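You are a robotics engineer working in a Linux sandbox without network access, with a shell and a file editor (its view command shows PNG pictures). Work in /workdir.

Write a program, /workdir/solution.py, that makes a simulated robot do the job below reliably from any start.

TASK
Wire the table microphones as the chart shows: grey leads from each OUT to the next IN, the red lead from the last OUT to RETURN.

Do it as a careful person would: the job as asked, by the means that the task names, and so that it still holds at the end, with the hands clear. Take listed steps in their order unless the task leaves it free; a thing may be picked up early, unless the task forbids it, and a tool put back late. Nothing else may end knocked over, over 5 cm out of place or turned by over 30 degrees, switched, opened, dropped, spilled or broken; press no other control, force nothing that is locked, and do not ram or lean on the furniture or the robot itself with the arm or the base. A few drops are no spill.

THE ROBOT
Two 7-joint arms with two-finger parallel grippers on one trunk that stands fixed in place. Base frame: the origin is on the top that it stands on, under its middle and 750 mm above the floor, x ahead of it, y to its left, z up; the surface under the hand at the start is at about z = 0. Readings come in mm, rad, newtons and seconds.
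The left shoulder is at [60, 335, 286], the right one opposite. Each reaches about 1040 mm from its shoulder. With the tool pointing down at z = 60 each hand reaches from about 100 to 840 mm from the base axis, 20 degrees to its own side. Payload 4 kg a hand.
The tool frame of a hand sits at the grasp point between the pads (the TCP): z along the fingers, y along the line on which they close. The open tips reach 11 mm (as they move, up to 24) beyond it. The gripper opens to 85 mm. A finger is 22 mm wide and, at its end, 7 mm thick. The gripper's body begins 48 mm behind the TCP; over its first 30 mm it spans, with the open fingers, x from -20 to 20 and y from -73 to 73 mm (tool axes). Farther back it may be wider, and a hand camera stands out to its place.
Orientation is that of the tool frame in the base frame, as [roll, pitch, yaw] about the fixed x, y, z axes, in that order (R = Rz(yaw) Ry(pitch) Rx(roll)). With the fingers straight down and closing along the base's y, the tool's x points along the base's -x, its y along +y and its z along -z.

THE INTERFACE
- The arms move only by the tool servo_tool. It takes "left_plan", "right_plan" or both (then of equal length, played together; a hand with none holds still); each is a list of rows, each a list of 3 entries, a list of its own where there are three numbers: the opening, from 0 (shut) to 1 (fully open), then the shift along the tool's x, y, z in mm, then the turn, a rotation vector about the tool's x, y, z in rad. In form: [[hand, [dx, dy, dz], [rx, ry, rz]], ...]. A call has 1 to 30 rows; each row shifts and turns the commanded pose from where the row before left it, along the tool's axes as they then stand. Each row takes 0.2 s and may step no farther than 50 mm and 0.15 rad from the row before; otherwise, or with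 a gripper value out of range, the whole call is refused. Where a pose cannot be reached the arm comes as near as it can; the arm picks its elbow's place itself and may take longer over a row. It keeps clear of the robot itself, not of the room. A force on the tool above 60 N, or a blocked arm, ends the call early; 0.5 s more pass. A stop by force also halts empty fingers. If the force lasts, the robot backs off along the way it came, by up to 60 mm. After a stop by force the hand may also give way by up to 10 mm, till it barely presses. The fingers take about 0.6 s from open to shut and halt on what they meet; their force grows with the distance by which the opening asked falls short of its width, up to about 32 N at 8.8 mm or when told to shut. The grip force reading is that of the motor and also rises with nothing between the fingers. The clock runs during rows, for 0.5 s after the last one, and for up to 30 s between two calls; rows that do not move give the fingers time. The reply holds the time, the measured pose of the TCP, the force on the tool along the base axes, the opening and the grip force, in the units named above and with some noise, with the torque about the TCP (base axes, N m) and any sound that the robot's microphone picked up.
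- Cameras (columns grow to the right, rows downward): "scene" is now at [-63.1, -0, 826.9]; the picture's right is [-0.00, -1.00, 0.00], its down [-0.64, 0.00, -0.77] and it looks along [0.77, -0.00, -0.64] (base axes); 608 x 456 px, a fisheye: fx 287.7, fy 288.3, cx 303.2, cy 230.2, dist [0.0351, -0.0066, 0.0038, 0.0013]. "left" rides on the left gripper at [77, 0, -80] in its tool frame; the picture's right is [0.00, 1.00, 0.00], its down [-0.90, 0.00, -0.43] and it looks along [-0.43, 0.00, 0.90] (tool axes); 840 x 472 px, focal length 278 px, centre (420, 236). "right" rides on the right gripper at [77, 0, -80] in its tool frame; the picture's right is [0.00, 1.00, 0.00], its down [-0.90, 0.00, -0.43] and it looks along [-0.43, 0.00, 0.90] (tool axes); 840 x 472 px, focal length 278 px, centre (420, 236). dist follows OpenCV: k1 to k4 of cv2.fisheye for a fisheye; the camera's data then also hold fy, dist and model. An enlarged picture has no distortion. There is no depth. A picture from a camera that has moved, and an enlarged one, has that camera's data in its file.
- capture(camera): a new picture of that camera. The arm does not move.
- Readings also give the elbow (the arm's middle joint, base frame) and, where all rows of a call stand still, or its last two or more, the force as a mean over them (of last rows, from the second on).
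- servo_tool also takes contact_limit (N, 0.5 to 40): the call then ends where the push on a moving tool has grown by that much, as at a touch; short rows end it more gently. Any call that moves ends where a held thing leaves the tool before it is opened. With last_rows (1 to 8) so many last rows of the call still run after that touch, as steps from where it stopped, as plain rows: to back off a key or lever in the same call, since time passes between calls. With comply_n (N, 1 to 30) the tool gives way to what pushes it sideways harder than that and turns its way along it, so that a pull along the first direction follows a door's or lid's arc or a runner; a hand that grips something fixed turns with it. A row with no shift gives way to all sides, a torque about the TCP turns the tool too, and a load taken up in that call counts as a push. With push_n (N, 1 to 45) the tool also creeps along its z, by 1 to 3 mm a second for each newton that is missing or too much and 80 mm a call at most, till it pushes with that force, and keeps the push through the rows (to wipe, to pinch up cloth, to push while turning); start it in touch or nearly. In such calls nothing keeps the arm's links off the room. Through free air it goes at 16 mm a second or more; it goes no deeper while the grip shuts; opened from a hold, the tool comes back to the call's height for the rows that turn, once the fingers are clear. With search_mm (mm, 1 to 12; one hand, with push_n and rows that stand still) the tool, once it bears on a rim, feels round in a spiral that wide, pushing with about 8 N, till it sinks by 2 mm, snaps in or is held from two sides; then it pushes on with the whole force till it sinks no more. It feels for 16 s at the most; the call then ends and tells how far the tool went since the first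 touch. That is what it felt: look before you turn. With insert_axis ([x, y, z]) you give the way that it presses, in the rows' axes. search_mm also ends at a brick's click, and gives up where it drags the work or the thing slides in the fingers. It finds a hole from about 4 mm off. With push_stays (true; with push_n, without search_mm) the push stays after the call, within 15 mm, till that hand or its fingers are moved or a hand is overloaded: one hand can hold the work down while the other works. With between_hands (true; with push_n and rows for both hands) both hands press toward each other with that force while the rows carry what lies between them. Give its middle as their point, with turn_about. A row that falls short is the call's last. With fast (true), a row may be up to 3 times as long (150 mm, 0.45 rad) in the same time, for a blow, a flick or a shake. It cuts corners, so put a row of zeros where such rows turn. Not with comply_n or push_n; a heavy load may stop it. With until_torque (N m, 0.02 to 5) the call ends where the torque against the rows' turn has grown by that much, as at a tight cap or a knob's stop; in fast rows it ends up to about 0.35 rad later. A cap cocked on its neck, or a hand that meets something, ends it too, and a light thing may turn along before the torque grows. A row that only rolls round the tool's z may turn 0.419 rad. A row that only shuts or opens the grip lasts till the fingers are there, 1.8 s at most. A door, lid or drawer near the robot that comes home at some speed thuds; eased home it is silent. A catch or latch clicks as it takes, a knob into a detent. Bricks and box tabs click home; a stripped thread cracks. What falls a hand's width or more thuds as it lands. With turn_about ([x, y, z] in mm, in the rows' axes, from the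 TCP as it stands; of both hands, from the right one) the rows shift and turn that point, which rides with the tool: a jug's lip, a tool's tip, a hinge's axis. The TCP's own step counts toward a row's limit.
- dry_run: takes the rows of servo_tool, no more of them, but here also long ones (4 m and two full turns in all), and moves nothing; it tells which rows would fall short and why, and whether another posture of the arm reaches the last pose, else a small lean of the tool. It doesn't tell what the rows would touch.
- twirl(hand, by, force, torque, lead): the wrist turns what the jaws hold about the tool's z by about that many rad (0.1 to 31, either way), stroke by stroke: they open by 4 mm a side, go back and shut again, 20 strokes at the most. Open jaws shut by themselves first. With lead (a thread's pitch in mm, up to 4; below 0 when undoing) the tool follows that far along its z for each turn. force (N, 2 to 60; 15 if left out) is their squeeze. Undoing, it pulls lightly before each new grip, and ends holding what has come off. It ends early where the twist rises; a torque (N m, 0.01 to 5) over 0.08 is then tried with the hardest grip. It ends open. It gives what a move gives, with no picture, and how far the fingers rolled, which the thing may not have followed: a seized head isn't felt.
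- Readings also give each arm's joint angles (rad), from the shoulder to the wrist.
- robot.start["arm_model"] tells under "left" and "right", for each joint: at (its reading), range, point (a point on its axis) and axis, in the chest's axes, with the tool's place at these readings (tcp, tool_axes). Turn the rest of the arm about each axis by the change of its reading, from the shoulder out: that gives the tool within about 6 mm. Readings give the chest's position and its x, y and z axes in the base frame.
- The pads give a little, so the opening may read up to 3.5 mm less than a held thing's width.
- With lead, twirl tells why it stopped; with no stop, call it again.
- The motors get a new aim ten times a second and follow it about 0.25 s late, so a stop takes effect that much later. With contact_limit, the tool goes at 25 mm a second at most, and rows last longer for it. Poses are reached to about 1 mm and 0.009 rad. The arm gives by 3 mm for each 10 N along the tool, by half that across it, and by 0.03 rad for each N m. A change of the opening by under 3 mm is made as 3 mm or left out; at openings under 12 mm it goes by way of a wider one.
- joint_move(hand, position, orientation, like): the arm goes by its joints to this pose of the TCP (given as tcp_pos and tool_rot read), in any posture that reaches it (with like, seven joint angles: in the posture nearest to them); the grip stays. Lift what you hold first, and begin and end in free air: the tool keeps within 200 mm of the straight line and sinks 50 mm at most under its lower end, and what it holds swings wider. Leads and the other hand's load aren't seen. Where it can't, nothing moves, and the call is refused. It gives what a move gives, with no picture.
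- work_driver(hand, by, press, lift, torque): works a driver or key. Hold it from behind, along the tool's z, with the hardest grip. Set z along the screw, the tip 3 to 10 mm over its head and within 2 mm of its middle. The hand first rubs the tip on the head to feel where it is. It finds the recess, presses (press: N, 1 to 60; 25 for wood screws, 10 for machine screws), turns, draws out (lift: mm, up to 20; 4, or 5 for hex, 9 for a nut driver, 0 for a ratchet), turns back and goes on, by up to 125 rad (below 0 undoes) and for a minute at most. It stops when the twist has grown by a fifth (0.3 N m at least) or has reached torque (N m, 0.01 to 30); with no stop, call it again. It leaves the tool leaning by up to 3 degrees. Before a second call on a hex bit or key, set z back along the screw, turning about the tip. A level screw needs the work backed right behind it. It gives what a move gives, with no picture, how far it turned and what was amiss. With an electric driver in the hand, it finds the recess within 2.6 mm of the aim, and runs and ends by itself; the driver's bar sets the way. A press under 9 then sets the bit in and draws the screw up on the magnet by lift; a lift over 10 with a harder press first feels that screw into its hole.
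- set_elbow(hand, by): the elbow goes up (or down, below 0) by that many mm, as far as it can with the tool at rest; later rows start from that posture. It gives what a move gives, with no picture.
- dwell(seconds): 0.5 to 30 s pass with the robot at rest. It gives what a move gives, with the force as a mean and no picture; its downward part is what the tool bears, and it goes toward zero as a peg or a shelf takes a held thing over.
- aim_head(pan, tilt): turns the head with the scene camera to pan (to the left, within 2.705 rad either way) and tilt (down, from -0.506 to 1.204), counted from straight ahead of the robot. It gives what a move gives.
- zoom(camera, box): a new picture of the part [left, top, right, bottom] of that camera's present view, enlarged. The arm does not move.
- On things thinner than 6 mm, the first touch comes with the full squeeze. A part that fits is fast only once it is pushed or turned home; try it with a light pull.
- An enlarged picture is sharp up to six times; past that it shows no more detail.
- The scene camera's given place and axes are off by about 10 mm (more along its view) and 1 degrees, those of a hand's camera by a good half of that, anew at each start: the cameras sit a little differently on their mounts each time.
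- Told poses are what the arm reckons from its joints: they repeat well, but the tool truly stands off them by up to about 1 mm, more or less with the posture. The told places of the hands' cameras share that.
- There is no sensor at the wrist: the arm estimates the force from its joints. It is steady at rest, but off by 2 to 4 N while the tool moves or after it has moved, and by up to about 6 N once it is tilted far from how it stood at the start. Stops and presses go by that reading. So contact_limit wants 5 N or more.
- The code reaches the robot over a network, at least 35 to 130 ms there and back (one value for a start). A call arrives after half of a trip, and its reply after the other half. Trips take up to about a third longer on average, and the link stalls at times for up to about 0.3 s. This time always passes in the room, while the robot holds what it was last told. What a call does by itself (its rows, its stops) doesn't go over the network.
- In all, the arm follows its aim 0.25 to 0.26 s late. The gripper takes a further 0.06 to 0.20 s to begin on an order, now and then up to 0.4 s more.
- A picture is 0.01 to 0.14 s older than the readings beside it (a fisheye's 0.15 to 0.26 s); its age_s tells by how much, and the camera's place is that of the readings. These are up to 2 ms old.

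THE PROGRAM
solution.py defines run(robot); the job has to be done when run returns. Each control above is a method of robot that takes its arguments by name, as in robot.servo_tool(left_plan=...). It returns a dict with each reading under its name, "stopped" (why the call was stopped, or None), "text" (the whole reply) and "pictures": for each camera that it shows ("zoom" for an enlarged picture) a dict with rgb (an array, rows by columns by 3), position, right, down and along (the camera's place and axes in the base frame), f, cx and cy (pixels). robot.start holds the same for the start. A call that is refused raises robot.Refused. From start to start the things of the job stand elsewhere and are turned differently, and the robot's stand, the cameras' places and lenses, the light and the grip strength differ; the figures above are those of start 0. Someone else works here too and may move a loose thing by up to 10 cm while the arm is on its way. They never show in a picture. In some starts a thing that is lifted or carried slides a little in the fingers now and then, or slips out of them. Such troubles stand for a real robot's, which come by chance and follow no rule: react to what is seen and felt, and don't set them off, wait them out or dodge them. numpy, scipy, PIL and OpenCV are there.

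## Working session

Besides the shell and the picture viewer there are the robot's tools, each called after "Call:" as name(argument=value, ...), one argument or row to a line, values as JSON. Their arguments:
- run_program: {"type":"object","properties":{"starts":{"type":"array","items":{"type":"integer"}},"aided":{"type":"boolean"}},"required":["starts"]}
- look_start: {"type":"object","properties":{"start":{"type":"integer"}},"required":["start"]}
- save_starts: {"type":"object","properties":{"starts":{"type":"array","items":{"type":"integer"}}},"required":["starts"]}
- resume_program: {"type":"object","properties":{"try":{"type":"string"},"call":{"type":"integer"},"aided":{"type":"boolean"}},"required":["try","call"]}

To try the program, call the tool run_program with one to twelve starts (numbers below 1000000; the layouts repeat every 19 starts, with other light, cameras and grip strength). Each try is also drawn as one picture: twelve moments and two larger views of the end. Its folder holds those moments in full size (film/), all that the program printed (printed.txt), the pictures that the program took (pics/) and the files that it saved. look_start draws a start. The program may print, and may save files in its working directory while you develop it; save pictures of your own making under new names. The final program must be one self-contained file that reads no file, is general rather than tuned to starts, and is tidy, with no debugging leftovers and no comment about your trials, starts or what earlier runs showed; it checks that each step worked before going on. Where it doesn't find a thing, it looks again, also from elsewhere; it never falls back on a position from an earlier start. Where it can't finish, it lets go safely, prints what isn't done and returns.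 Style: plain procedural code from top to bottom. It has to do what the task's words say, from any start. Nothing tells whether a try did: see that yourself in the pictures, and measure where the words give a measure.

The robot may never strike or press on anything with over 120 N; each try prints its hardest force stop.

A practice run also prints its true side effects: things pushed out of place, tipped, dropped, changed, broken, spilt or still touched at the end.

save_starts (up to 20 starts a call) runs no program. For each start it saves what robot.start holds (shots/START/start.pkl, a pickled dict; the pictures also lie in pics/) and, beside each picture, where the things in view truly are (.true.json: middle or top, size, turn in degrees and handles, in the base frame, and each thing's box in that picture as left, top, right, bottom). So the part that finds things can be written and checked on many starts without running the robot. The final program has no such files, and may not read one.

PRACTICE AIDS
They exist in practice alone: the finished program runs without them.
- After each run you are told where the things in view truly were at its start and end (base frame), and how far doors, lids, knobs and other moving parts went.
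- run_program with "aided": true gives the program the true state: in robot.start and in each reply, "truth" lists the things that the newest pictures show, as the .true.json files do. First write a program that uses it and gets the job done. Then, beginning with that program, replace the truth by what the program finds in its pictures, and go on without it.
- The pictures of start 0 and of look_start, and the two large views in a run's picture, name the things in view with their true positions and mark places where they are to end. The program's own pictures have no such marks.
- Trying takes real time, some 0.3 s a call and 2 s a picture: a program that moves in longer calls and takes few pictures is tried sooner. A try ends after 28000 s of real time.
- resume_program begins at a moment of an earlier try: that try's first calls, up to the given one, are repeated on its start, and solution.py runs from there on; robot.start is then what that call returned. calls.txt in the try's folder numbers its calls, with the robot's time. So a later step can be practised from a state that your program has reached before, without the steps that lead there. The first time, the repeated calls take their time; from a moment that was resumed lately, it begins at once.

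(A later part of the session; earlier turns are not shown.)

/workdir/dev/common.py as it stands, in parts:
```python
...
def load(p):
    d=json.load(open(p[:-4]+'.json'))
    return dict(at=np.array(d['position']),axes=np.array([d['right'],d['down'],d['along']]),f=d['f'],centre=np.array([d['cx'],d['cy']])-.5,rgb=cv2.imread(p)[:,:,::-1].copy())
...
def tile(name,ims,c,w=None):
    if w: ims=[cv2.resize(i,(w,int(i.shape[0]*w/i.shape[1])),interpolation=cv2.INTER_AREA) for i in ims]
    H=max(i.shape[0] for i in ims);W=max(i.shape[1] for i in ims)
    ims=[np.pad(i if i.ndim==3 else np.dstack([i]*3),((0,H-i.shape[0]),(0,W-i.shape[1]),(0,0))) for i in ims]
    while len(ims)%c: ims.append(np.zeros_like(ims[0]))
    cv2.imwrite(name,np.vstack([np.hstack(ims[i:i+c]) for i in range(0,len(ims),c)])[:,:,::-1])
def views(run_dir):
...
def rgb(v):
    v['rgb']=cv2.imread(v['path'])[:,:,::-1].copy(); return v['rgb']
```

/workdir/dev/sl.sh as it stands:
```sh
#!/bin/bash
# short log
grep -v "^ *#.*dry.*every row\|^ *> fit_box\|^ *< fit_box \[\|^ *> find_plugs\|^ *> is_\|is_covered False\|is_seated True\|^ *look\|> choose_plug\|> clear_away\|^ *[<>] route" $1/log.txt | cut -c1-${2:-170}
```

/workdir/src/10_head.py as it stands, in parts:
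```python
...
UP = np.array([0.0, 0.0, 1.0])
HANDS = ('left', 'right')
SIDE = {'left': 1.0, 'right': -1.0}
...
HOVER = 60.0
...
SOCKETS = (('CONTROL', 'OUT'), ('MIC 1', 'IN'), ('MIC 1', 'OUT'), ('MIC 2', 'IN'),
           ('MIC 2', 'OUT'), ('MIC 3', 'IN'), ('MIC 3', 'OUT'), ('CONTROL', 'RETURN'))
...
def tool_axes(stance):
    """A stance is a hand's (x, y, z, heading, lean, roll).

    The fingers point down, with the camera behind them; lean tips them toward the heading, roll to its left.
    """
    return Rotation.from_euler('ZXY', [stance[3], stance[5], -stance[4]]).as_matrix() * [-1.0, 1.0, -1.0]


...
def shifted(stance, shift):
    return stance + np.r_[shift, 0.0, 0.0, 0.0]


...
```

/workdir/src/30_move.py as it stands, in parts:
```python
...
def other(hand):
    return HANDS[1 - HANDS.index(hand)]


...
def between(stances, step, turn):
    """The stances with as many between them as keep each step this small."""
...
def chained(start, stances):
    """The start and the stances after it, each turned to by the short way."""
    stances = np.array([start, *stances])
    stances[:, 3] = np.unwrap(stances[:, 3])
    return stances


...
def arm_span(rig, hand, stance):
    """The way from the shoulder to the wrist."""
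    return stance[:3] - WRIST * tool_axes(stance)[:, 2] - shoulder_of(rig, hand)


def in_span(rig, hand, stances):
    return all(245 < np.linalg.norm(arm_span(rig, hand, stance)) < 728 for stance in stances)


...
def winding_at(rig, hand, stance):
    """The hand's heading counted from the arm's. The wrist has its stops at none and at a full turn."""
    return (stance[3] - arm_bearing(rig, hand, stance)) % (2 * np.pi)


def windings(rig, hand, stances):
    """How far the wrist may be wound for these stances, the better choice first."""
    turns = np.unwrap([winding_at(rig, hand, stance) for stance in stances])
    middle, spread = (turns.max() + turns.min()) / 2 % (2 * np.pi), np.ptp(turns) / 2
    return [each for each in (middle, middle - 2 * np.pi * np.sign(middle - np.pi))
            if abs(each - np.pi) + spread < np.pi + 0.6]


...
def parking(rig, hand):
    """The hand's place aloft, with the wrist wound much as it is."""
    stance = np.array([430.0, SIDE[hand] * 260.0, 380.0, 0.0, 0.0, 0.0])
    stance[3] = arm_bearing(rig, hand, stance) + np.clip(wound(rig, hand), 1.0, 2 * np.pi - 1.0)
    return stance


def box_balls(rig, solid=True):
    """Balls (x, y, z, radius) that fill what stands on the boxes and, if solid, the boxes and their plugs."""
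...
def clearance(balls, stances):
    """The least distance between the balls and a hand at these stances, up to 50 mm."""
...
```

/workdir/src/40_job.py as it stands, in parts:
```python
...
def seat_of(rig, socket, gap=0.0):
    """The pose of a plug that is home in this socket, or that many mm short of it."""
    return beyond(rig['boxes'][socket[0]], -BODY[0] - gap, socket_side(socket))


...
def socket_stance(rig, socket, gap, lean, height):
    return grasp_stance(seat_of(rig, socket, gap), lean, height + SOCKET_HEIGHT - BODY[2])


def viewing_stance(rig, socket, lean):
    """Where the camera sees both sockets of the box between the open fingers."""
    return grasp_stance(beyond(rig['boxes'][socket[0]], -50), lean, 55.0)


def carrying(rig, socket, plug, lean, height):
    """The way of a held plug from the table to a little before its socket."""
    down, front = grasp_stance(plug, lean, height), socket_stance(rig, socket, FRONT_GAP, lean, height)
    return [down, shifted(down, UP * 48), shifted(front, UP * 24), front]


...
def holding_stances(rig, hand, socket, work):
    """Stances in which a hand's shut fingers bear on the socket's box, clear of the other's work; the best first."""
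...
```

Call:
run_program(
  starts=[15,16,6,2,10,11],
)

```text
start 15: the program ran to its end; ended at 446 s after 306 calls; force stops 0; side effects: none; picture: runs/022_start15/film.png
truly, at the start (base frame, mm): short grey lead middle [272.0, 95.0, 3.0]; grey plug middle [346.0, 127.0, 7.0], turned -86.0 degrees; grey plug middle [353.0, 37.0, 7.0], turned -88.0 degrees; short grey lead middle [188.0, 3.0, 3.0]; grey plug middle [274.0, 31.0, 7.0], turned -102.0 degrees; grey plug middle [252.0, -60.0, 7.0], turned -104.0 degrees; short grey lead middle [232.0, -207.0, 5.0]; grey plug middle [305.0, -178.0, 7.0], turned -103.0 degrees; grey plug middle [311.0, -255.0, 7.0], turned -94.0 degrees; long red lead middle [234.0, -93.0, 3.0]; red plug middle [346.0, 224.0, 7.0], turned -88.0 degrees; red plug middle [360.0, -406.0, 7.0], turned -91.0 degrees; green table microphone middle [478.0, -146.0, 126.0], turned -96.0 degrees; blue table microphone middle [485.0, -311.0, 126.0], turned -85.0 degrees; yellow table microphone middle [493.0, 32.0, 126.0], turned -91.0 degrees; control unit middle [471.0, 204.0, 39.0], turned -99.0 degrees
truly, at the end (base frame, mm): short grey lead middle [320.0, 140.0, 21.0]; grey plug middle [390.0, 176.0, 30.0], turned -99.0 degrees; grey plug middle [400.0, 66.0, 30.0], turned -91.0 degrees; short grey lead middle [319.0, -45.0, 15.0]; grey plug middle [400.0, 1.0, 30.0], turned -91.0 degrees; grey plug middle [388.0, -104.0, 30.0], turned -96.0 degrees; short grey lead middle [326.0, -224.0, 20.0]; grey plug middle [383.0, -170.0, 30.0], turned -95.0 degrees; grey plug middle [421.0, -272.0, 30.0], turned -90.0 degrees; long red lead middle [253.0, -94.0, 3.0]; red plug middle [346.0, 224.0, 7.0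], turned -84.0 degrees; red plug middle [331.0, -335.0, 7.0], turned -65.0 degrees; blue table microphone middle [515.0, -304.0, 126.0], turned -90.0 degrees; control unit middle [471.0, 203.0, 39.0], turned -99.0 degrees; green table microphone middle [480.0, -145.0, 126.0], turned -95.0 degrees; grooved post middle [430.0, 515.0, 114.0], turned 90.0 degrees
MIC 3 OUT - the right hand did not get through
MIC 3 OUT - the right hand did not get through
MIC 3 OUT - the right hand did not get through
MIC 3 OUT - the right hand did not get through
MIC 3 OUT - the right hand did not get through
MIC 3 OUT - the right hand did not get through
Not plugged in: MIC 3 OUT, CONTROL RETURN
real 474 cpu 47

start 16: the program ran to its end; ended at 204 s after 152 calls; force stops 0; side effects: none; picture: runs/022_start16/film.png
truly, at the start (base frame, mm): short grey lead middle [571.0, 117.0, 3.0]; grey plug middle [633.0, 52.0, 7.0], turned -166.0 degrees; grey plug middle [545.0, 31.0, 7.0], turned -166.0 degrees; short grey lead middle [380.0, 91.0, 4.0]; grey plug middle [460.0, 62.0, 7.0], turned -141.0 degrees; grey plug middle [399.0, 0.0, 7.0], turned -141.0 degrees; short grey lead middle [306.0, 63.0, 4.0]; grey plug middle [337.0, -16.0, 7.0], turned 169.0 degrees; grey plug middle [248.0, -11.0, 7.0], turned 170.0 degrees; long red lead middle [523.0, 205.0, 2.0]; red plug middle [805.0, 18.0, 7.0], turned 168.0 degrees; red plug middle [190.0, 154.0, 7.0], turned 168.0 degrees; wiring chart middle [405.0, -337.0, 133.0], turned -179.0 degrees; yellow table microphone middle [469.0, -132.0, 126.0], turned 172.0 degrees; green table microphone middle [303.0, -138.0, 126.0], turned 180.0 degrees; control unit middle [664.0, -110.0, 39.0], turned -177.0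 degrees
truly, at the end (base frame, mm): short grey lead middle [569.0, 37.0, 21.0]; grey plug middle [620.0, -36.0, 30.0], turned -177.0 degrees; grey plug middle [516.0, -43.0, 30.0], turned 172.0 degrees; short grey lead middle [412.0, 50.0, 10.0]; grey plug middle [450.0, -34.0, 29.0], turned 172.0 degrees; grey plug middle [389.0, -15.0, 7.0], turned -157.0 degrees; short grey lead middle [313.0, 61.0, 4.0]; grey plug middle [337.0, -15.0, 7.0], turned 163.0 degrees; grey plug middle [248.0, -11.0, 7.0], turned 166.0 degrees; long red lead middle [523.0, 205.0, 2.0]; red plug middle [805.0, 18.0, 7.0], turned 168.0 degrees; red plug middle [190.0, 154.0, 7.0], turned 168.0 degrees; wiring chart middle [405.0, -337.0, 133.0], turned -179.0 degrees; yellow table microphone middle [469.0, -132.0, 126.0], turned 172.0 degrees; green table microphone middle [303.0, -138.0, 126.0], turned -180.0 degrees; control unit middle [664.0, -110.0, 39.0], turned -177.0 degrees
CONTROL OUT - the lead lies where no hand can take it
CONTROL OUT - the lead lies where no hand can take it
CONTROL OUT - the lead lies where no hand can take it
CONTROL OUT - the lead lies where no hand can take it
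MIC 2 IN - the lead lies where no hand can take it
MIC 2 IN - the lead lies where no hand can take it
MIC 2 IN - the lead lies where no hand can take it
MIC 2 IN - the lead lies where no hand can take it
MIC 2 IN - the lead lies where no hand can take it
MIC 2 IN - the lead lies where no hand can take it
MIC 2 IN - the lead lies where no hand can take it
MIC 2 IN - the lead lies where no hand can take it
MIC 2 IN - the lead lies where no hand can take it
Not plugged in: MIC 2 IN, MIC 2 OUT, MIC 3 IN, MIC 3 OUT, CONTROL RETURN
real 244 cpu 41

start 6: the program ran to its end; ended at 372 s after 241 calls; force stops 0; side effects: none; picture: runs/022_start6/film.png
truly, at the start (base frame, mm): short grey lead middle [583.0, 114.0, 3.0]; grey plug middle [618.0, 32.0, 7.0], turned 173.0 degrees; grey plug middle [529.0, 43.0, 7.0], turned 173.0 degrees; short grey lead middle [452.0, 141.0, 4.0]; grey plug middle [454.0, 49.0, 7.0], turned 153.0 degrees; grey plug middle [378.0, 97.0, 7.0], turned 153.0 degrees; short grey lead middle [258.0, 80.0, 3.0]; grey plug middle [300.0, 1.0, 7.0], turned 178.0 degrees; grey plug middle [210.0, 5.0, 7.0], turned 178.0 degrees; long red lead middle [383.0, 159.0, 3.0]; red plug middle [687.0, 17.0, 7.0], turned 176.0 degrees; red plug middle [58.0, 58.0, 7.0], turned 176.0 degrees; yellow table microphone middle [475.0, -151.0, 126.0], turned 176.0 degrees; wiring chart middle [400.0, -335.0, 133.0], turned 180.0 degrees; green table microphone middle [320.0, -131.0, 126.0], turned -177.0 degrees; control unit middle [645.0, -129.0, 39.0], turned -175.0 degrees
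truly, at the end (base frame, mm): short grey lead middle [554.0, 19.0, 20.0]; grey plug middle [600.0, -56.0, 30.0], turned -175.0 degrees; grey plug middle [513.0, -60.0, 30.0], turned 178.0 degrees; short grey lead middle [402.0, 29.0, 16.0]; grey plug middle [447.0, -57.0, 30.0], turned 178.0 degrees; grey plug middle [348.0, -36.0, 30.0], turned -177.0 degrees; short grey lead middle [229.0, 35.0, 20.0]; grey plug middle [282.0, -40.0, 30.0], turned -177.0 degrees; grey plug middle [180.0, -43.0, 30.0], turned -180.0 degrees; long red lead middle [367.0, 73.0, 8.0]; red plug middle [679.0, -49.0, 30.0], turned -175.0 degrees; red plug middle [114.0, -44.0, 30.0], turned -180.0 degrees; wiring chart middle [400.0, -335.0, 133.0], turned 180.0 degrees; yellow table microphone middle [477.0, -153.0, 126.0], turned 178.0 degrees; green table microphone middle [321.0, -132.0, 126.0], turned -176.0 degrees; control unit middle [646.0, -129.0, 39.0], turned -175.0 degrees
All eight plugs are in.
real 439 cpu 36

start 2: the program ran to its end; ended at 752 s after 1503 calls; force stops 0; side effects: none; picture: runs/022_start2/film.png
truly, at the start (base frame, mm): short grey lead middle [227.0, 162.0, 3.0]; grey plug middle [278.0, 235.0, 7.0], turned -65.0 degrees; grey plug middle [316.0, 153.0, 7.0], turned -65.0 degrees; short grey lead middle [233.0, 18.0, 3.0]; grey plug middle [314.0, 56.0, 7.0], turned -95.0 degrees; grey plug middle [306.0, -34.0, 7.0], turned -95.0 degrees; short grey lead middle [172.0, -191.0, 3.0]; grey plug middle [254.0, -156.0, 7.0], turned -97.0 degrees; grey plug middle [244.0, -245.0, 7.0], turned -97.0 degrees; long red lead middle [328.0, -108.0, 4.0]; red plug middle [360.0, 210.0, 7.0], turned -85.0 degrees; red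 plug middle [418.0, -417.0, 7.0], turned -85.0 degrees; green table microphone middle [488.0, -147.0, 126.0], turned -90.0 degrees; blue table microphone middle [488.0, -322.0, 126.0], turned -89.0 degrees; control unit middle [488.0, 225.0, 39.0], turned -80.0 degrees; yellow table microphone middle [477.0, 24.0, 126.0], turned -95.0 degrees
truly, at the end (base frame, mm): short grey lead middle [327.0, 122.0, 23.0]; grey plug middle [420.0, 173.0, 30.0], turned -80.0 degrees; grey plug middle [388.0, 65.0, 30.0], turned -95.0 degrees; short grey lead middle [313.0, -59.0, 21.0]; grey plug middle [383.0, -1.0, 30.0], turned -94.0 degrees; grey plug middle [395.0, -117.0, 30.0], turned -89.0 degrees; short grey lead middle [335.0, -234.0, 21.0]; grey plug middle [398.0, -183.0, 30.0], turned -88.0 degrees; grey plug middle [425.0, -279.0, 30.0], turned -94.0 degrees; long red lead middle [300.0, -73.0, 6.0]; red plug middle [360.0, 210.0, 7.0], turned -83.0 degrees; red plug middle [182.0, -340.0, 7.0], turned -151.0 degrees; control unit middle [488.0, 225.0, 39.0], turned -80.0 degrees; blue table microphone middle [517.0, -318.0, 126.0], turned -94.0 degrees; green table microphone middle [491.0, -147.0, 126.0], turned -88.0 degrees; grooved post middle [430.0, 515.0, 114.0], turned 90.0 degrees
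MIC 3 OUT - no loose red plug is in sight
MIC 3 OUT - no loose red plug is in sight
MIC 3 OUT - no loose red plug is in sight
Not plugged in: MIC 3 OUT, CONTROL RETURN
real 1229 cpu 146

start 10: the program ran to its end; ended at 505 s after 361 calls; force stops 0; side effects: none; picture: runs/022_start10/film.png
truly, at the start (base frame, mm): short grey lead middle [529.0, 96.0, 5.0]; grey plug middle [593.0, 34.0, 7.0], turned -157.0 degrees; grey plug middle [510.0, -1.0, 7.0], turned -157.0 degrees; short grey lead middle [440.0, 173.0, 3.0]; grey plug middle [474.0, 91.0, 7.0], turned 172.0 degrees; grey plug middle [385.0, 102.0, 7.0], turned 172.0 degrees; short grey lead middle [278.0, 162.0, 4.0]; grey plug middle [295.0, 74.0, 7.0], turned 161.0 degrees; grey plug middle [210.0, 104.0, 7.0], turned 162.0 degrees; long red lead middle [479.0, 99.0, 2.0]; red plug middle [787.0, -39.0, 7.0], turned 177.0 degrees; red plug middle [158.0, -5.0, 7.0], turned 177.0 degrees; yellow table microphone middle [470.0, -141.0, 126.0], turned 172.0 degrees; wiring chart middle [405.0, -334.0, 133.0], turned -179.0 degrees; green table microphone middle [303.0, -138.0, 126.0], turned 180.0 degrees; control unit middle [668.0, -127.0, 39.0], turned 179.0 degrees
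truly, at the end (base frame, mm): short grey lead middle [581.0, 28.0, 25.0]; grey plug middle [630.0, -50.0, 30.0], turned 179.0 degrees; grey plug middle [513.0, -55.0, 30.0], turned 180.0 degrees; short grey lead middle [404.0, 22.0, 15.0]; grey plug middle [446.0, -55.0, 30.0], turned -179.0 degrees; grey plug middle [336.0, -43.0, 30.0], turned 180.0 degrees; short grey lead middle [218.0, 20.0, 21.0]; grey plug middle [270.0, -44.0, 30.0], turned -180.0 degrees; grey plug middle [174.0, -70.0, 30.0], turned -180.0 degrees; long red lead middle [480.0, 99.0, 2.0]; red plug middle [787.0, -39.0, 7.0], turned 177.0 degrees; red plug middle [158.0, -2.0, 7.0], turned 179.0 degrees; wiring chart middle [405.0, -334.0, 133.0], turned -179.0 degrees; yellow table microphone middle [480.0, -149.0, 126.0], turned 180.0 degrees; green table microphone middle [303.0, -138.0, 126.0], turned -180.0 degrees; control unit middle [668.0, -127.0, 39.0], turned 179.0 degrees
MIC 1 OUT - the plug slipped out of the fingers
MIC 1 OUT - the plug did not snap in
MIC 1 OUT - the plug did not snap in
MIC 3 OUT - no loose red plug is in sight
MIC 3 OUT - no loose red plug is in sight
MIC 3 OUT - no loose red plug is in sight
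MIC 3 OUT - no loose red plug is in sight
MIC 3 OUT - no loose red plug is in sight
MIC 3 OUT - no loose red plug is in sight
MIC 3 OUT - no loose red plug is in sight
Not plugged in: MIC 3 OUT, CONTROL RETURN
real 617 cpu 65

start 11: the program ran to its end; ended at 429 s after 282 calls; force stops 0; side effects: none; picture: runs/022_start11/film.png
truly, at the start (base frame, mm): short grey lead middle [217.0, 106.0, 4.0]; grey plug middle [279.0, 166.0, 7.0], turned -82.0 degrees; grey plug middle [309.0, 57.0, 7.0], turned -97.0 degrees; short grey lead middle [247.0, -37.0, 5.0]; grey plug middle [324.0, 10.0, 7.0], turned -88.0 degrees; grey plug middle [325.0, -84.0, 7.0], turned -91.0 degrees; short grey lead middle [237.0, -161.0, 6.0]; grey plug middle [324.0, -132.0, 7.0], turned -99.0 degrees; grey plug middle [303.0, -218.0, 7.0], turned -99.0 degrees; long red lead middle [265.0, 30.0, 2.0]; red plug middle [416.0, 333.0, 7.0], turned -95.0 degrees; red plug middle [363.0, -295.0, 7.0], turned -95.0 degrees; blue table microphone middle [492.0, -297.0, 126.0], turned -93.0 degrees; control unit middle [462.0, 221.0, 39.0], turned -90.0 degrees; green table microphone middle [483.0, -122.0, 126.0], turned -94.0 degrees; yellow table microphone middle [496.0, 31.0, 126.0], turned -90.0 degrees
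truly, at the end (base frame, mm): short grey lead middle [319.0, 118.0, 20.0]; grey plug middle [387.0, 180.0, 30.0], turned -89.0 degrees; grey plug middle [404.0, 63.0, 30.0], turned -90.0 degrees; short grey lead middle [322.0, -39.0, 20.0]; grey plug middle [405.0, -3.0, 30.0], turned -89.0 degrees; grey plug middle [393.0, -83.0, 30.0], turned -94.0 degrees; short grey lead middle [318.0, -203.0, 20.0]; grey plug middle [388.0, -149.0, 30.0], turned -94.0 degrees; grey plug middle [401.0, -261.0, 30.0], turned -92.0 degrees; long red lead middle [269.0, -14.0, 7.0]; red plug middle [386.0, 260.0, 30.0], turned -89.0 degrees; red plug middle [398.0, -327.0, 30.0], turned -92.0 degrees; blue table microphone middle [494.0, -297.0, 126.0], turned -92.0 degrees; control unit middle [463.0, 221.0, 39.0], turned -89.0 degrees; green table microphone middle [485.0, -122.0, 126.0], turned -94.0 degrees; grooved post middle [430.0, 515.0, 114.0], turned 90.0 degrees
All eight plugs are in.
real 483 cpu 43
```

```bash
cd /workdir; dev/sl.sh runs/022_start15 190 | awk '/STATE/{n++} n>=6' | head -90
```

```text
STATE at call 153
> serve (MIC 3,IN) 0
  #155 L 11 [431.3 260.2 379.8] F [0 2 -1] w [0] el [121 311 702] q7 -1.46  
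  #157 R 8 [240.2 -224.7 332.9] F [1 0 0] w [85.1] el [-107 -311 672] q7 2.85  
  #160 R 7 [430.8 -260 378.6] F [1 -1 -1] w [85.1] el [131 -354 700] q7 2.06  
    < find_plugs ([322 -258.3 -0.37])
  < choose_plug ([322 -258.3 -0.37],[295.2 -247.8 2.52 292.8 -246.1 2.52 ..])
  > plan_insertion (MIC 3,IN) [322 -258.3 -0.37] 1.8
  < plan_insertion {}
  #166 R 8 [496.6 -255.8 116] F [0 1 0] w [0] el [292 -370 635] q7 1.95  
  > hold_down right [497.5 -255.3 89.3 5.58 0 0]
    #167 R 10 contact_limit=6 [498.3 -255.5 90.4] F [-1 -0 1] w [0] el [309 -369 623] q7 1.93 stopped in row 10 (right hand): LIMIT 
    #168 R 5 push_n=24 push_stays=True [498.3 -255.5 90.2] F [-7 -2 24] w [0] el [309 -369 623] q7 1.93  
  #169 L 30 [353.8 -89.4 207.5] F [-1 2 -1] w [85.1] el [242 158 624] q7 1.12  
  #170 L 12 [345.5 -323.5 80.3] F [0 1 -1] w [85.1] el [234 -22 436] q7 1.57  
  > measure_box left MIC 3
  > pick_plug grey [322 -258.3 -0.37]
    #172 L 7 [311.4 -254 87.5] F [-1 1 -1] w [25.6] el [263 54 530] q7 1.75  
    < find_plugs ([318.9 -258.1 -0.37])
    #174 L 2 [308.1 -253.8 44.7] F [0 1 -1] w [25.6] el [265 39 510] q7 1.69  
    #175 L 5 contact_limit=8 [308.9 -253.9 26.3] F [-0 2 -1] w [25.6] el [267 33 501] q7 1.68  
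    #176 L 2 [307.9 -254 26.7] F [-1 1 -2] w [25.6] el [266 33 501] q7 1.67  
    #177 L 2 [308 -254.1 26.8] F [-1 1 -2] w [15.4] el [266 33 501] q7 1.67  
  < pick_plug ([318.9 -258.1 -0.37],1.79)
  #178 L 13 [345.8 -288.2 49.6] F [-0 1 -1] w [15.4] el [249 -2 463] q7 1.47  
  > push_home left (MIC 3,IN) 0.25 1.79
    #180 L 5 [359.4 -288.3 50.1] F [-0 -0 -2] w [15.4] el [256 0 458] q7 1.51  
    #181 L 2 [359.3 -286.9 50.6] F [-0 0 -2] w [15.4] el [256 1 459] q7 1.51  
    #182 L 2 [359 -288.1 50.3] F [-1 1 -2] w [15.4] el [253 -2 457] q7 1.51  
    #183 L 23 contact_limit=20 [380.3 -287.1 50.4] F [-17 5 3] w [15.4] el [264 -1 448] q7 1.58  snap
  < push_home True
  #184 L 2 [380.2 -287.1 50.8] F [0 0 -2] w [27.2] el [264 -0 448] q7 1.58  
  #185 L 4 [381.4 -285.9 104] F [-0 1 -2] w [26.9] el [257 9 475] q7 1.6  
  #186 R 3 [498 -255.8 111.3] F [0 -1 -1] w [0] el [296 -371 632] q7 1.94  
STATE at call 186
> serve (MIC 3,OUT) 0
  #188 L 15 [430.7 261 380] F [-1 1 -2] w [26.9] el [128 344 701] q7 1.57  
< serve MISS the right hand did not get through
STATE at call 188
> serve (MIC 3,OUT) 0
< serve MISS the right hand did not get through
STATE at call 188
> serve (MIC 3,OUT) 1
< serve MISS the right hand did not get through
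STATE at call 188
> serve (MIC 3,OUT) 1
< serve MISS the right hand did not get through
STATE at call 188
> serve (MIC 3,OUT) 2
< serve MISS the right hand did not get through
STATE at call 188
> serve (MIC 3,OUT) 2
< serve MISS the right hand did not get through
STATE at call 188
> serve (MIC 3,OUT) 3
  #190 R 30 [311.7 -270.3 269.9] F [-0 1 -0] w [85.1] el [28 -344 705] q7 -1.64  
  #191 R 14 [238.4 -276.3 333.2] F [1 -0 -0] w [85.1] el [-119 -248 658] q7 -3.06  
  #194 R 10 [430 -260.7 380.1] F [-0 0 -0] w [85.1] el [132 -362 699] q7 -2.24  
    < find_plugs ([367.5 -407.5 -0.03])
  < choose_plug ([367.5 -407.5 -0.03],[340.5 -406.7 3.11 337.5 -406.7 3.11 ..])
  > plan_insertion (MIC 3,OUT) [367.5 -407.5 -0.03] 1.8
      #196 dry 4 left hand would fall short: row 3, 4 (row 3: the arm would meet the other arm; short by 13.0 mm and 0.017 rad; no clear posture reaches the last pose from here; it does with
      #197 dry 4 left hand would fall short: row 3, 4 (row 3: the arm would meet the other arm; short by 11.0 mm and 0.017 rad; no clear posture reaches the last pose from here; it does with
      #198 dry 4 left hand would fall short: row 3 (row 3: the arm would meet the other arm; short by 15.0 mm and 0.017 rad; no clear posture reaches the last pose from here; it does with th
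  < plan_insertion None
  > plan_insertion (MIC 3,OUT) [363.4 -353.5 0.08] 1.8
      #201 dry 4 left hand would fall short: row 3, 4 (row 3: the arm would meet the other arm; short by 13.0 mm and 0.017 rad; no clear posture reaches the last pose from here; it does with
      #202 dry 4 left hand would fall short: row 3, 4 (row 3: the arm would meet the other arm; short by 11.0 mm and 0.017 rad; no clear posture reaches the last pose from here; it does with
      #203 dry 4 left hand would fall short: row 3 (row 3: the arm would meet the other arm; short by 15.0 mm and 0.017 rad; no clear posture reaches the last pose from here; it does with th
  < plan_insertion {}
  > resting_place (MIC 3,OUT)
    > plan_insertion (MIC 3,OUT) [321.6 -335 0.08] 1.8
        #211 dry 9 left hand would fall short: row 4, 6 (row 4: the arm would meet the other arm; short by 15.0 mm and 0.0 rad; another posture of the arm reaches the last pose)
        #212 dry 9 left hand would fall short: row 4, 6 (row 4: the arm would meet the other arm; short by 15.0 mm and 0.0 rad; another posture of the arm reaches the last pose)
        #213 dry 10 left hand would fall short: row 5, 7 (row 5: the arm would meet the other arm; short by 15.0 mm and 0.0 rad; another posture of the arm reaches the last pose)
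    < plan_insertion {}
  < resting_place [336.6 -333.7 0.08]
  > plan_shift [367.5 -407.5 -0.03] [336.6 -333.7 0.08] 1.8 48 (0)
  < plan_shift {}
  > shift_plug (MIC 3,OUT) [367.5 -407.5 -0.03]
    #217 R 10 [363 -408.3 86.7] F [-1 -0 0] w [25.6] el [247 -376 660] q7 -2.98  
    > pick_plug red [367.5 -407.5 -0.03]
      #218 R 4 [364.1 -407.3 86.5] F [-1 0 -0] w [25.6] el [248 -374 659] q7 -2.95  
      < find_plugs ([363.6 -405.4 0.01])
      #220 R 2 [359.2 -405.2 43.7] F [-0 0 1] w [25.6] el [287 -360 639] q7 -2.83  
      #221 R 5 contact_limit=8 [359.2 -405.2 26.5] F [-2 1 0] w [25.6] el [308 -348 625] q7 -2.71  
      #222 R 2 [359.2 -405.2 26.5] F [-2 1 0] w [14.7] el [308 -348 625] q7 -2.71  
    < pick_plug ([363.6 -405.4 0.01],2.11)
    #223 R 15 [331.8 -334.1 37.6] F [-1 0 0] w [14.7] el [282 -286 641] q7 -2.71  
    #224 R 3 contact_limit=6 [332.3 -334.1 26.6] F [-1 -0 1] w [14.7] el [294 -288 633] q7 -2.69  
```

```bash
cd /workdir && dev/sl.sh runs/022_start15 150 | awk '/STATE/{n++} n>=14' | grep -v "dry" | head -50; echo =====; dev/sl.sh runs/022_start2 150 | grep -v "^ *#\|STATE\|hold_down\|measure_box\|push_home\|pick_plug" | awk '/MIC 3,IN/{n++} n>=1' | cut -c1-110 | head -120
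```

```text
STATE at call 226
> serve (MIC 3,OUT) 0
  #228 R 30 [269 -272.5 241.6] F [0 1 -0] w [85.1] el [17 -352 704] q7 0.565  
  #229 R 19 [238.6 -237.6 332.2] F [-1 -0 1] w [85.1] el [-39 -446 678] q7 2.38  
  #232 R 7 [430.9 -260.5 380.5] F [-1 1 1] w [85.1] el [119 -300 701] q7 2.23  
    < find_plugs ([337.5 -336.6 0.32])
  < choose_plug ([337.5 -336.6 0.32],[314.1 -345.7 3.66 311.4 -347.1 3.61 ..])
  > plan_insertion (MIC 3,OUT) [337.5 -336.6 0.32] 4.6
  < plan_insertion None
  > plan_insertion (MIC 3,OUT) [363.4 -353.5 0.08] 4.6
  < plan_insertion None
  > make_room (MIC 3,OUT)
    #250 R 30 [391.3 -311.7 162.9] F [1 -1 1] w [0] el [187 -226 673] q7 -0.991  
    #251 R 10 [378.1 -329 90.8] F [0 1 1] w [0] el [220 -154 633] q7 -1.72  
    #252 R 7 contact_limit=8 [378.7 -329.8 34.7] F [1 2 0] w [0] el [289 -143 586] q7 -1.38  
    #253 R 18 contact_limit=25 [393 -312.8 36.6] F [0 1 0] w [0] el [278 -134 588] q7 -1.51  
    #254 R 4 [392.6 -313.1 91.5] F [1 0 0] w [0] el [216 -151 634] q7 -1.84  
    #255 R 4 [360.7 -306.4 80] F [1 1 -1] w [85.1] el [205 -145 635] q7 -1.78  
    > measure_box right MIC 3
STATE at call 256
> serve (MIC 3,OUT) 0
  #258 R 30 [285.4 -260.9 248.1] F [0 0 1] w [85.1] el [63 -336 707] q7 0.578  
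  #259 R 17 [247.2 -238.3 332.2] F [-1 1 -1] w [85.1] el [52 -514 664] q7 2.06  
  #262 R 8 [430.7 -259.2 379.7] F [-0 0 -0] w [84.8] el [118 -232 691] q7 2.37  
    < find_plugs ([337.7 -335.3 0.34])
  < choose_plug ([337.7 -335.3 0.34],[314.5 -344.8 3.63 311.8 -346.2 3.63 ..])
  > plan_insertion (MIC 3,OUT) [337.7 -335.3 0.34] 1.8
  < plan_insertion None
  > plan_insertion (MIC 3,OUT) [377.4 -344.8 0.04] 1.8
  < plan_insertion None
  > make_room (MIC 3,OUT)
    #299 R 9 [394.7 -320.9 90.9] F [1 -0 -0] w [0] el [204 -341 681] q7 3.06  
    #300 R 7 contact_limit=8 [393.5 -321.4 35.2] F [-0 0 1] w [0] el [275 -334 648] q7 2.92  
    #301 R 18 contact_limit=25 [408.8 -305.7 36.2] F [0 -1 1] w [0] el [278 -323 646] q7 2.6  
    #302 R 4 [408.8 -305.6 91.9] F [1 0 -0] w [0] el [216 -360 676] q7 2.66  
    #303 R 4 [376.4 -298.1 79.4] F [1 1 0] w [85.1] el [213 -334 678] q7 2.5  
    > measure_box right MIC 3
#306 R 7 [429.7 -260.3 380.4] F [-1 0 0] w [85.1] el [125 -339 701] q7 2.11  
=====
> serve (MIC 3,IN) 0
    < find_plugs ([259.6 -274.7 -1.06])
  < choose_plug ([259.6 -274.7 -1.06],[247 -252.9 1.88 246.1 -250 1.88 ..])
  > plan_insertion (MIC 3,IN) [259.6 -274.7 -1.06] 1.8
  < plan_insertion {}
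    < find_plugs ([261 -275.1 -1.06])
> serve (MIC 3,OUT) 0
    < find_plugs ([417.4 -416.5 -0.01])
  < choose_plug ([417.4 -416.5 -0.01],[392.5 -418.2 3.13 389.5 -418.1 3.13 ..])
  < is_covered True
  > plan_pull (MIC 3,OUT) [392.5 -418.2 3.13 389.5 -418.1 3.13 ..]
    > plan_shift [371.5 -419 0.04] [271.6 -422.9 0.04] 0.3 5 (0,3.14)
    < plan_shift {}
  < plan_pull {}
  > pull_cable
> serve (MIC 3,OUT) 0
    < find_plugs ([317.4 -424.4 -0.19])
  < choose_plug ([317.4 -424.4 -0.19],[292.8 -420 3.16 289.8 -420 3.16 ..])
  > plan_insertion (MIC 3,OUT) [317.4 -424.4 -0.19] 1.8
  < plan_insertion None
  > plan_insertion (MIC 3,OUT) [363.1 -356.4 0.01] 1.8
  < plan_insertion {}
  > resting_place (MIC 3,OUT)
    > plan_insertion (MIC 3,OUT) [322.8 -334.9 0.01] 1.8
    < plan_insertion None
    > plan_insertion (MIC 3,OUT) [323.1 -356.9 0.01] 1.8
    < plan_insertion None
    > plan_insertion (MIC 3,OUT) [323.4 -381.9 0.01] 1.8
    < plan_insertion None
    > plan_insertion (MIC 3,OUT) [337.8 -334.8 0.01] 1.8
    < plan_insertion None
    > plan_insertion (MIC 3,OUT) [338.1 -356.8 0.01] 1.8
    < plan_insertion None
    > plan_insertion (MIC 3,OUT) [338.4 -381.7 0.01] 1.8
    < plan_insertion None
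    > plan_insertion (MIC 3,OUT) [292.8 -335.3 0.01] 1.8
    < plan_insertion None
    > plan_insertion (MIC 3,OUT) [293.1 -357.3 0.01] 1.8
    < plan_insertion None
    > plan_insertion (MIC 3,OUT) [293.4 -382.3 0.01] 1.8
    < plan_insertion None
    > plan_insertion (MIC 3,OUT) [257.8 -335.7 0.01] 1.8
    < plan_insertion None
    > plan_insertion (MIC 3,OUT) [258.1 -357.7 0.01] 1.8
    < plan_insertion None
    > plan_insertion (MIC 3,OUT) [258.4 -382.7 0.01] 1.8
    < plan_insertion None
  > plan_pull (MIC 3,OUT) [292.8 -420 3.16 289.8 -420 3.16 ..]
    > plan_shift [271.9 -418.5 -0.22] [174.3 -396.8 -0.22] 0.3 5 (0,3.14)
    < plan_shift {}
  < plan_pull {}
  > pull_cable
> serve (MIC 3,OUT) 0
    < find_plugs ([214.5 -413.2 -0.53])
  < choose_plug ([214.5 -413.2 -0.53],[189 -398 2.81 186.2 -396.9 2.76 ..])
  > plan_insertion (MIC 3,OUT) [214.5 -413.2 -0.53] 1.8
  < plan_insertion None
  > plan_insertion (MIC 3,OUT) [363.1 -356.4 0.01] 1.8
  < plan_insertion None
  > make_room (MIC 3,OUT)
> serve (MIC 3,OUT) 0
    < find_plugs ([215.8 -413.6 -0.52])
  < choose_plug ([215.8 -413.6 -0.52],[192.3 -400.3 2.63 189.7 -398.8 2.63 ..])
  > plan_insertion (MIC 3,OUT) [215.8 -413.6 -0.52] 1.8
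  < plan_insertion None
  > plan_insertion (MIC 3,OUT) [375.2 -349.1 -0.03] 1.8
  < plan_insertion {}
  > resting_place (MIC 3,OUT)
    > plan_insertion (MIC 3,OUT) [336 -325.8 -0.03] 1.8
    < plan_insertion None
    > plan_insertion (MIC 3,OUT) [335.3 -347.8 -0.03] 1.8
    < plan_insertion None
    > plan_insertion (MIC 3,OUT) [334.4 -372.8 -0.03] 1.8
    < plan_insertion None
    > plan_insertion (MIC 3,OUT) [351 -326.3 -0.03] 1.8
    < plan_insertion {}
  < resting_place [366 -326.8 -0.03]
  > plan_shift [215.8 -413.6 -0.52] [366 -326.8 -0.03] 1.8 48 (0)
  < plan_shift None
  > plan_pull (MIC 3,OUT) [192.3 -400.3 2.63 189.7 -398.8 2.63 ..]
    > plan_shift [174.5 -389.2 -0.67] [96.34 -326.8 -0.67] 0.3 5 (0,3.14)
    < plan_shift None
    > plan_shift [174.5 -389.2 -0.67] [127.6 -351.7 -0.67] 0.3 5 (0,3.14)
    < plan_shift {}
  < plan_pull {}
  > pull_cable
> serve (MIC 3,OUT) 0
    < find_plugs ()
  < choose_plug MISS no loose red plug is in sight
< serve MISS no loose red plug is in sight
> serve (MIC 3,OUT) 0
    < find_plugs ()
  < choose_plug MISS no loose red plug is in sight
< serve MISS no loose red plug is in sight
> serve (MIC 3,OUT) 1
    < find_plugs ()
  < choose_plug MISS no loose red plug is in sight
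< serve MISS no loose red plug is in sight
> serve (MIC 3,OUT) 1
    < find_plugs ([161.5 -386 -0.86])
  < choose_plug ([161.5 -386 -0.86],[145.7 -367.8 2.43 143.4 -365.8 2.43 ..])
  > plan_insertion (MIC 3,OUT) [161.5 -386 -0.86] 1.8
  < plan_insertion None
  > plan_insertion (MIC 3,OUT) [375.2 -349.1 -0.03] 1.8
  < plan_insertion {}
  > resting_place (MIC 3,OUT)
    > plan_insertion (MIC 3,OUT) [336 -325.8 -0.03] 1.8
    < plan_insertion None
    > plan_insertion (MIC 3,OUT) [335.3 -347.8 -0.03] 1.8
    < plan_insertion None
    > plan_insertion (MIC 3,OUT) [334.4 -372.8 -0.03] 1.8
    < plan_insertion None
    > plan_insertion (MIC 3,OUT) [351 -326.3 -0.03] 1.8
    < plan_insertion None
    > plan_insertion (MIC 3,OUT) [350.3 -348.3 -0.03] 1.8
    < plan_insertion None
    > plan_insertion (MIC 3,OUT) [349.4 -373.3 -0.03] 1.8
    < plan_insertion None
    > plan_insertion (MIC 3,OUT) [306 -324.8 -0.03] 1.8
    < plan_insertion None
```

```bash
cd /workdir && cat > dev/fake.py <<'EOF'
exec(open('/workdir/dev/common.py').read())
class Fake:
    class Refused(Exception): pass
    start={'chest position':[0,0,285.6],'arm_model':{h:{'point':[0,[60,335*SIDE[h],0]]} for h in HANDS}}
    n=0
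    def dry_run(s,**k): s.n+=1; return {'every row is in reach':1}
def place(rig,hand,stance,winding=None):
    rig['reply'][hand+'_tcp_pos']=stance[:3]; rig['reply'][hand+'_tool_rot']=Rotation.from_matrix(tool_axes(stance)).as_euler('xyz')
    w=winding_at(rig,hand,stance) if winding is None else winding
    rig['reply'][hand+'_joint angles']=[0]*6+[(np.pi-w)*SIDE[hand]]
def fake_rig(boxes,seated=()):
    rig={'robot':Fake(),'reply':{},'boxes':boxes,'seated':set(seated),'snapped':set(seated),'opening':dict.fromkeys(HANDS,1.0)}
    for h in HANDS:
        rig['reply'][h+'_joint angles']=[0]*6+[-1.5*SIDE[h]]
        place(rig,h,parking(rig,h))
    return rig
def state(run,n):
    R=pickle.load(open(f'/workdir/runs/{run}/rigs.pkl','rb')); r=R[n]
    rig=fake_rig(r['boxes']); rig.update(r); return rig
EOF
cat > dev/k5.py <<'EOF'
exec(open('/workdir/dev/fake.py').read())
rig=state('022_start15',188); sock=SOCKETS[6]
print(rig['boxes'])
for plug in (seat_of(rig,sock,30),np.array([363.6,-405.4,0.01]),np.array([337.5,-336.6,0.32])):
    print('plug',plug)
    for hand in HANDS:
      for lean in (0.25,0.1,0.4,0.0,0.55,0.7):
        carry_=carrying(rig,sock,plug,lean,1.8)
        work=chained(viewing_stance(rig,sock,lean),[shifted(carry_[0],UP*HOVER),*carry_,socket_stance(rig,sock,-4,lean,1.8)])
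        sp=[np.linalg.norm(arm_span(rig,hand,s)) for s in work]
        print(hand,lean,'span %.0f %.0f'%(min(sp),max(sp)),'clr %.1f'%clearance(box_balls(rig),between(work[1:-1],10,.1)),'wind',np.round(windings(rig,hand,work),2),'holds',[h.round(1) for h in holding_stances(rig,other(hand),sock,work)][:1] if in_span(rig,hand,work) else '-')
EOF
python dev/k5.py
```

```text
{'CONTROL': array([408.75, 214.4 ,  -0.16]), 'MIC 1': array([412.16,  34.24,  -0.02]), 'MIC 2': array([ 397.77, -137.31,   -0.1 ]), 'MIC 3': array([ 403.41, -317.03,    0.08])}
plug [ 363.35 -353.54    0.08]
left 0.25 span 701 739 clr 23.1 wind [1.33] holds -
left 0.1 span 714 754 clr 21.4 wind [1.27] holds -
left 0.4 span 691 728 clr 25.2 wind [1.4] holds [array([ 451.1, -287.9,   89.3,    1.7,    0. ,    0. ])]
left 0.0 span 724 765 clr 20.6 wind [1.23] holds -
left 0.55 span 684 719 clr 27.6 wind [1.46] holds [array([ 436.2, -289.2,   89.3,    1.7,    0. ,    0. ])]
left 0.7 span 680 714 clr 30.1 wind [1.52] holds [array([ 421.2, -290.4,   89.3,    1.7,    0. ,    0. ])]
right 0.25 span 221 259 clr 23.1 wind [0.13 6.41] holds -
right 0.1 span 269 307 clr 21.4 wind [0.11 6.39] holds [array([ 434.4, -268.5,   90.3,    3.2,    0. ,    0.2])]
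right 0.4 span 174 211 clr 25.2 wind [0.16 6.45] holds -
right 0.0 span 301 339 clr 20.6 wind [0.09 6.38] holds []
right 0.55 span 130 165 clr 27.6 wind [0.22 6.5 ] holds -
right 0.7 span 82 124 clr 30.1 wind [0.32 6.6 ] holds -
plug [ 363.6  -405.4     0.01]
left 0.25 span 701 779 clr 38.3 wind [1.33] holds -
left 0.1 span 714 794 clr 36.9 wind [1.26] holds -
left 0.4 span 691 766 clr 38.4 wind [1.39] holds -
left 0.0 span 724 805 clr 32.4 wind [1.22] holds -
left 0.55 span 684 755 clr 38.5 wind [1.45] holds -
left 0.7 span 680 748 clr 38.8 wind [1.51] holds -
right 0.25 span 226 259 clr 38.3 wind [0.19 6.47] holds -
right 0.1 span 274 307 clr 36.9 wind [0.16 6.44] holds [array([ 434.4, -268.5,   90.3,    3.2,    0. ,    0.2])]
right 0.4 span 178 211 clr 38.4 wind [0.24 6.52] holds -
right 0.0 span 305 339 clr 32.4 wind [0.14 6.42] holds []
right 0.55 span 130 165 clr 38.5 wind [0.32 6.6 ] holds -
right 0.7 span 82 124 clr 38.8 wind [0.43] holds -
plug [ 337.5  -336.6     0.32]
left 0.25 span 701 739 clr 33.2 wind [1.47] holds -
left 0.1 span 714 754 clr 28.8 wind [1.4] holds -
left 0.4 span 691 735 clr 33.0 wind [1.53] holds -
left 0.0 span 724 765 clr 24.9 wind [1.36] holds -
left 0.55 span 684 739 clr 33.3 wind [1.59] holds -
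left 0.7 span 680 745 clr 33.7 wind [1.64] holds -
right 0.25 span 200 259 clr 33.2 wind [0.26 6.55] holds -
right 0.1 span 245 307 clr 28.8 wind [0.21 6.49] holds -
right 0.4 span 158 211 clr 33.0 wind [0.34] holds -
right 0.0 span 275 339 clr 24.9 wind [0.19 6.47] holds []
right 0.55 span 122 165 clr 33.3 wind [0.45] holds -
right 0.7 span 82 124 clr 33.7 wind [0.63] holds -
```

```bash
cd /workdir && dev/sl.sh runs/022_start16 150 | grep -v "^ *#\|hold_down\|measure_box\|push_home\|pick_plug" | cut -c1-130 | head -75; cat > dev/v_sur.py <<'EOF'
exec(open('/workdir/dev/common.py').read())
V=views('/workdir/runs/'+sys.argv[1]); ims=[]
print([(i,v['tag'][:4],v['call']) for i,v in enumerate(V)])
for i in sys.argv[2:]:
    im=rgb(V[int(i)]).copy(); cv2.putText(im,i,(5,25),0,0.9,(255,255,0),2); ims.append(im)
if ims: tile('/tmp/v.png',ims,2 if len(ims)>1 else 1,800)
EOF
python dev/v_sur.py 022_start16
```

```text
STATE at call 4
> serve (CONTROL,OUT) 0
    < find_plugs ([398.7 -2.25 -0.98],[546.9 29.2 -1.33],[460.5 60.23 -0.98],[634.5 51.39 -1.33],..7)
  < choose_plug ([834.6 72.43 0.59],[813.6 54.22 4.34 812.5 51.43 4.34 ..])
  < is_covered True
  > plan_pull (CONTROL,OUT) [813.6 54.22 4.34 812.5 51.43 4.34 ..]
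  < plan_pull None
< serve MISS the lead lies where no hand can take it
STATE at call 11
> serve (CONTROL,OUT) 0
    < find_plugs ([546.6 29.62 -1.35],[460.8 63.43 -0.82],[338.5 -14.71 -1.7],[633.6 50.95 -1.35],..7)
  < choose_plug ([822.9 70.32 -1.7],[826.5 93.69 0.55 829.4 94.42 0.25 ..])
  < is_covered True
  > plan_pull (CONTROL,OUT) [826.5 93.69 0.55 829.4 94.42 0.25 ..]
  < plan_pull None
< serve MISS the lead lies where no hand can take it
STATE at call 14
> serve (CONTROL,OUT) 1
    < find_plugs ([339.3 -14.57 -1.7],[634.5 51.1 -1.35],[461.6 63.57 -0.82],[547.4 30.77 -1.35],..6)
  < choose_plug ([821.7 70.38 -1.7],[825.3 93.75 0.55 828.2 94.48 0.25 ..])
  < is_covered True
  > plan_pull (CONTROL,OUT) [825.3 93.75 0.55 828.2 94.48 0.25 ..]
  < plan_pull None
< serve MISS the lead lies where no hand can take it
STATE at call 17
> serve (CONTROL,OUT) 1
    < find_plugs ([460.9 63.67 -0.82],[546.7 30.91 -1.35],[338.7 -15.53 -1.7],[634.8 51.33 -1.35],..6)
  < choose_plug ([822 70.7 -1.7],[825.6 94.08 0.55 828.5 94.81 0.25 ..])
  < is_covered True
  > plan_pull (CONTROL,OUT) [825.6 94.08 0.55 828.5 94.81 0.25 ..]
  < plan_pull None
< serve MISS the lead lies where no hand can take it
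STATE at call 20
> serve (CONTROL,OUT) 2
    < find_plugs ([460.4 60.63 -1],[547 29.91 -1.35],[635.1 50.33 -1.35],[401.3 0.61 -0.82],..6)
  < choose_plug ([635.1 50.33 -1.35],[626.7 78.52 1.95 625.6 81.31 1.95 ..])
  > plan_insertion (CONTROL,OUT) [635.1 50.33 -1.35] 1.8
  < plan_insertion {}
    < find_plugs ([634.2 50.11 -1.39])
STATE at call 57
> serve (MIC 1,IN) 0
    < find_plugs ([461.4 63.11 -0.82],[339 -15.82 -1.7],[398.4 -1.97 -1],[548.2 27.22 -1.52],..6)
  < choose_plug ([548.2 27.22 -1.52],[549.5 56.15 1.42 549.8 59.14 1.47 ..])
  > plan_insertion (MIC 1,IN) [548.2 27.22 -1.52] 1.8
  < plan_insertion {}
    < find_plugs ([548.2 27.22 -1.56])
STATE at call 83
> serve (MIC 1,OUT) 0
    < find_plugs ([338 -16.31 -1.7],[461.5 62.45 -0.83],[399.4 -1.47 -1],[245.6 -10.54 -1.87])
  < choose_plug ([461.5 62.45 -0.83],[441.2 84.31 2.31 439.1 86.42 2.36 ..])
  > plan_insertion (MIC 1,OUT) [461.5 62.45 -0.83] 1.8
  < plan_insertion {}
    < find_plugs ([462.2 61.71 -0.83])
STATE at call 121
> serve (MIC 2,IN) 0
    < find_plugs ([248.2 -10.12 -1.87],[391.6 -15.6 -1.18],[336.6 -16.11 -1.87])
  < choose_plug (None,[381.2 11.33 1.97 380.2 14.15 1.92 ..])
  > plan_pull (MIC 2,IN) [381.2 11.33 1.97 380.2 14.15 1.92 ..]
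  < plan_pull None
< serve MISS the lead lies where no hand can take it
STATE at call 126
> serve (MIC 2,IN) 0
    < find_plugs ([248.5 -10.91 -1.87],[391.9 -16.48 -1.18],[336.9 -16.95 -1.87])
  < choose_plug (None,[382.1 6.63 1.76 381.7 9.6 1.71 ..])
  > plan_pull (MIC 2,IN) [382.1 6.63 1.76 381.7 9.6 1.71 ..]
  < plan_pull None
< serve MISS the lead lies where no hand can take it
STATE at call 129
> serve (MIC 2,IN) 1
    < find_plugs ([391 -14.64 -1.18],[336.9 -15.1 -1.87],[248.6 -10.12 -1.87],[826.5 71.31 -1.7])
  < choose_plug (None,[381.8 8.52 1.57 381.6 11.52 1.62 ..])
  > plan_pull (MIC 2,IN) [381.8 8.52 1.57 381.6 11.52 1.62 ..]
  < plan_pull None
< serve MISS the lead lies where no hand can take it
STATE at call 132
[(0, 'surv', 11), (1, 'surv', 14), (2, 'surv', 17), (3, 'surv', 20), (4, 'surv', 23), (5, 'meas', 37), (6, 'pick', 39), (7, 'plug', 48), (8, 'surv', 62), (9, 'meas', 70), (10, 'pick', 72), (11, 'plug', 77), (12, 'surv', 88), (13, 'meas', 108), (14, 'pick', 110), (15, 'plug', 115), (16, 'surv', 126), (17, 'surv', 129), (18, 'surv', 132), (19, 'surv', 135), (20, 'surv', 138), (21, 'surv', 141), (22, 'surv', 144), (23, 'surv', 147), (24, 'surv', 150)]
```

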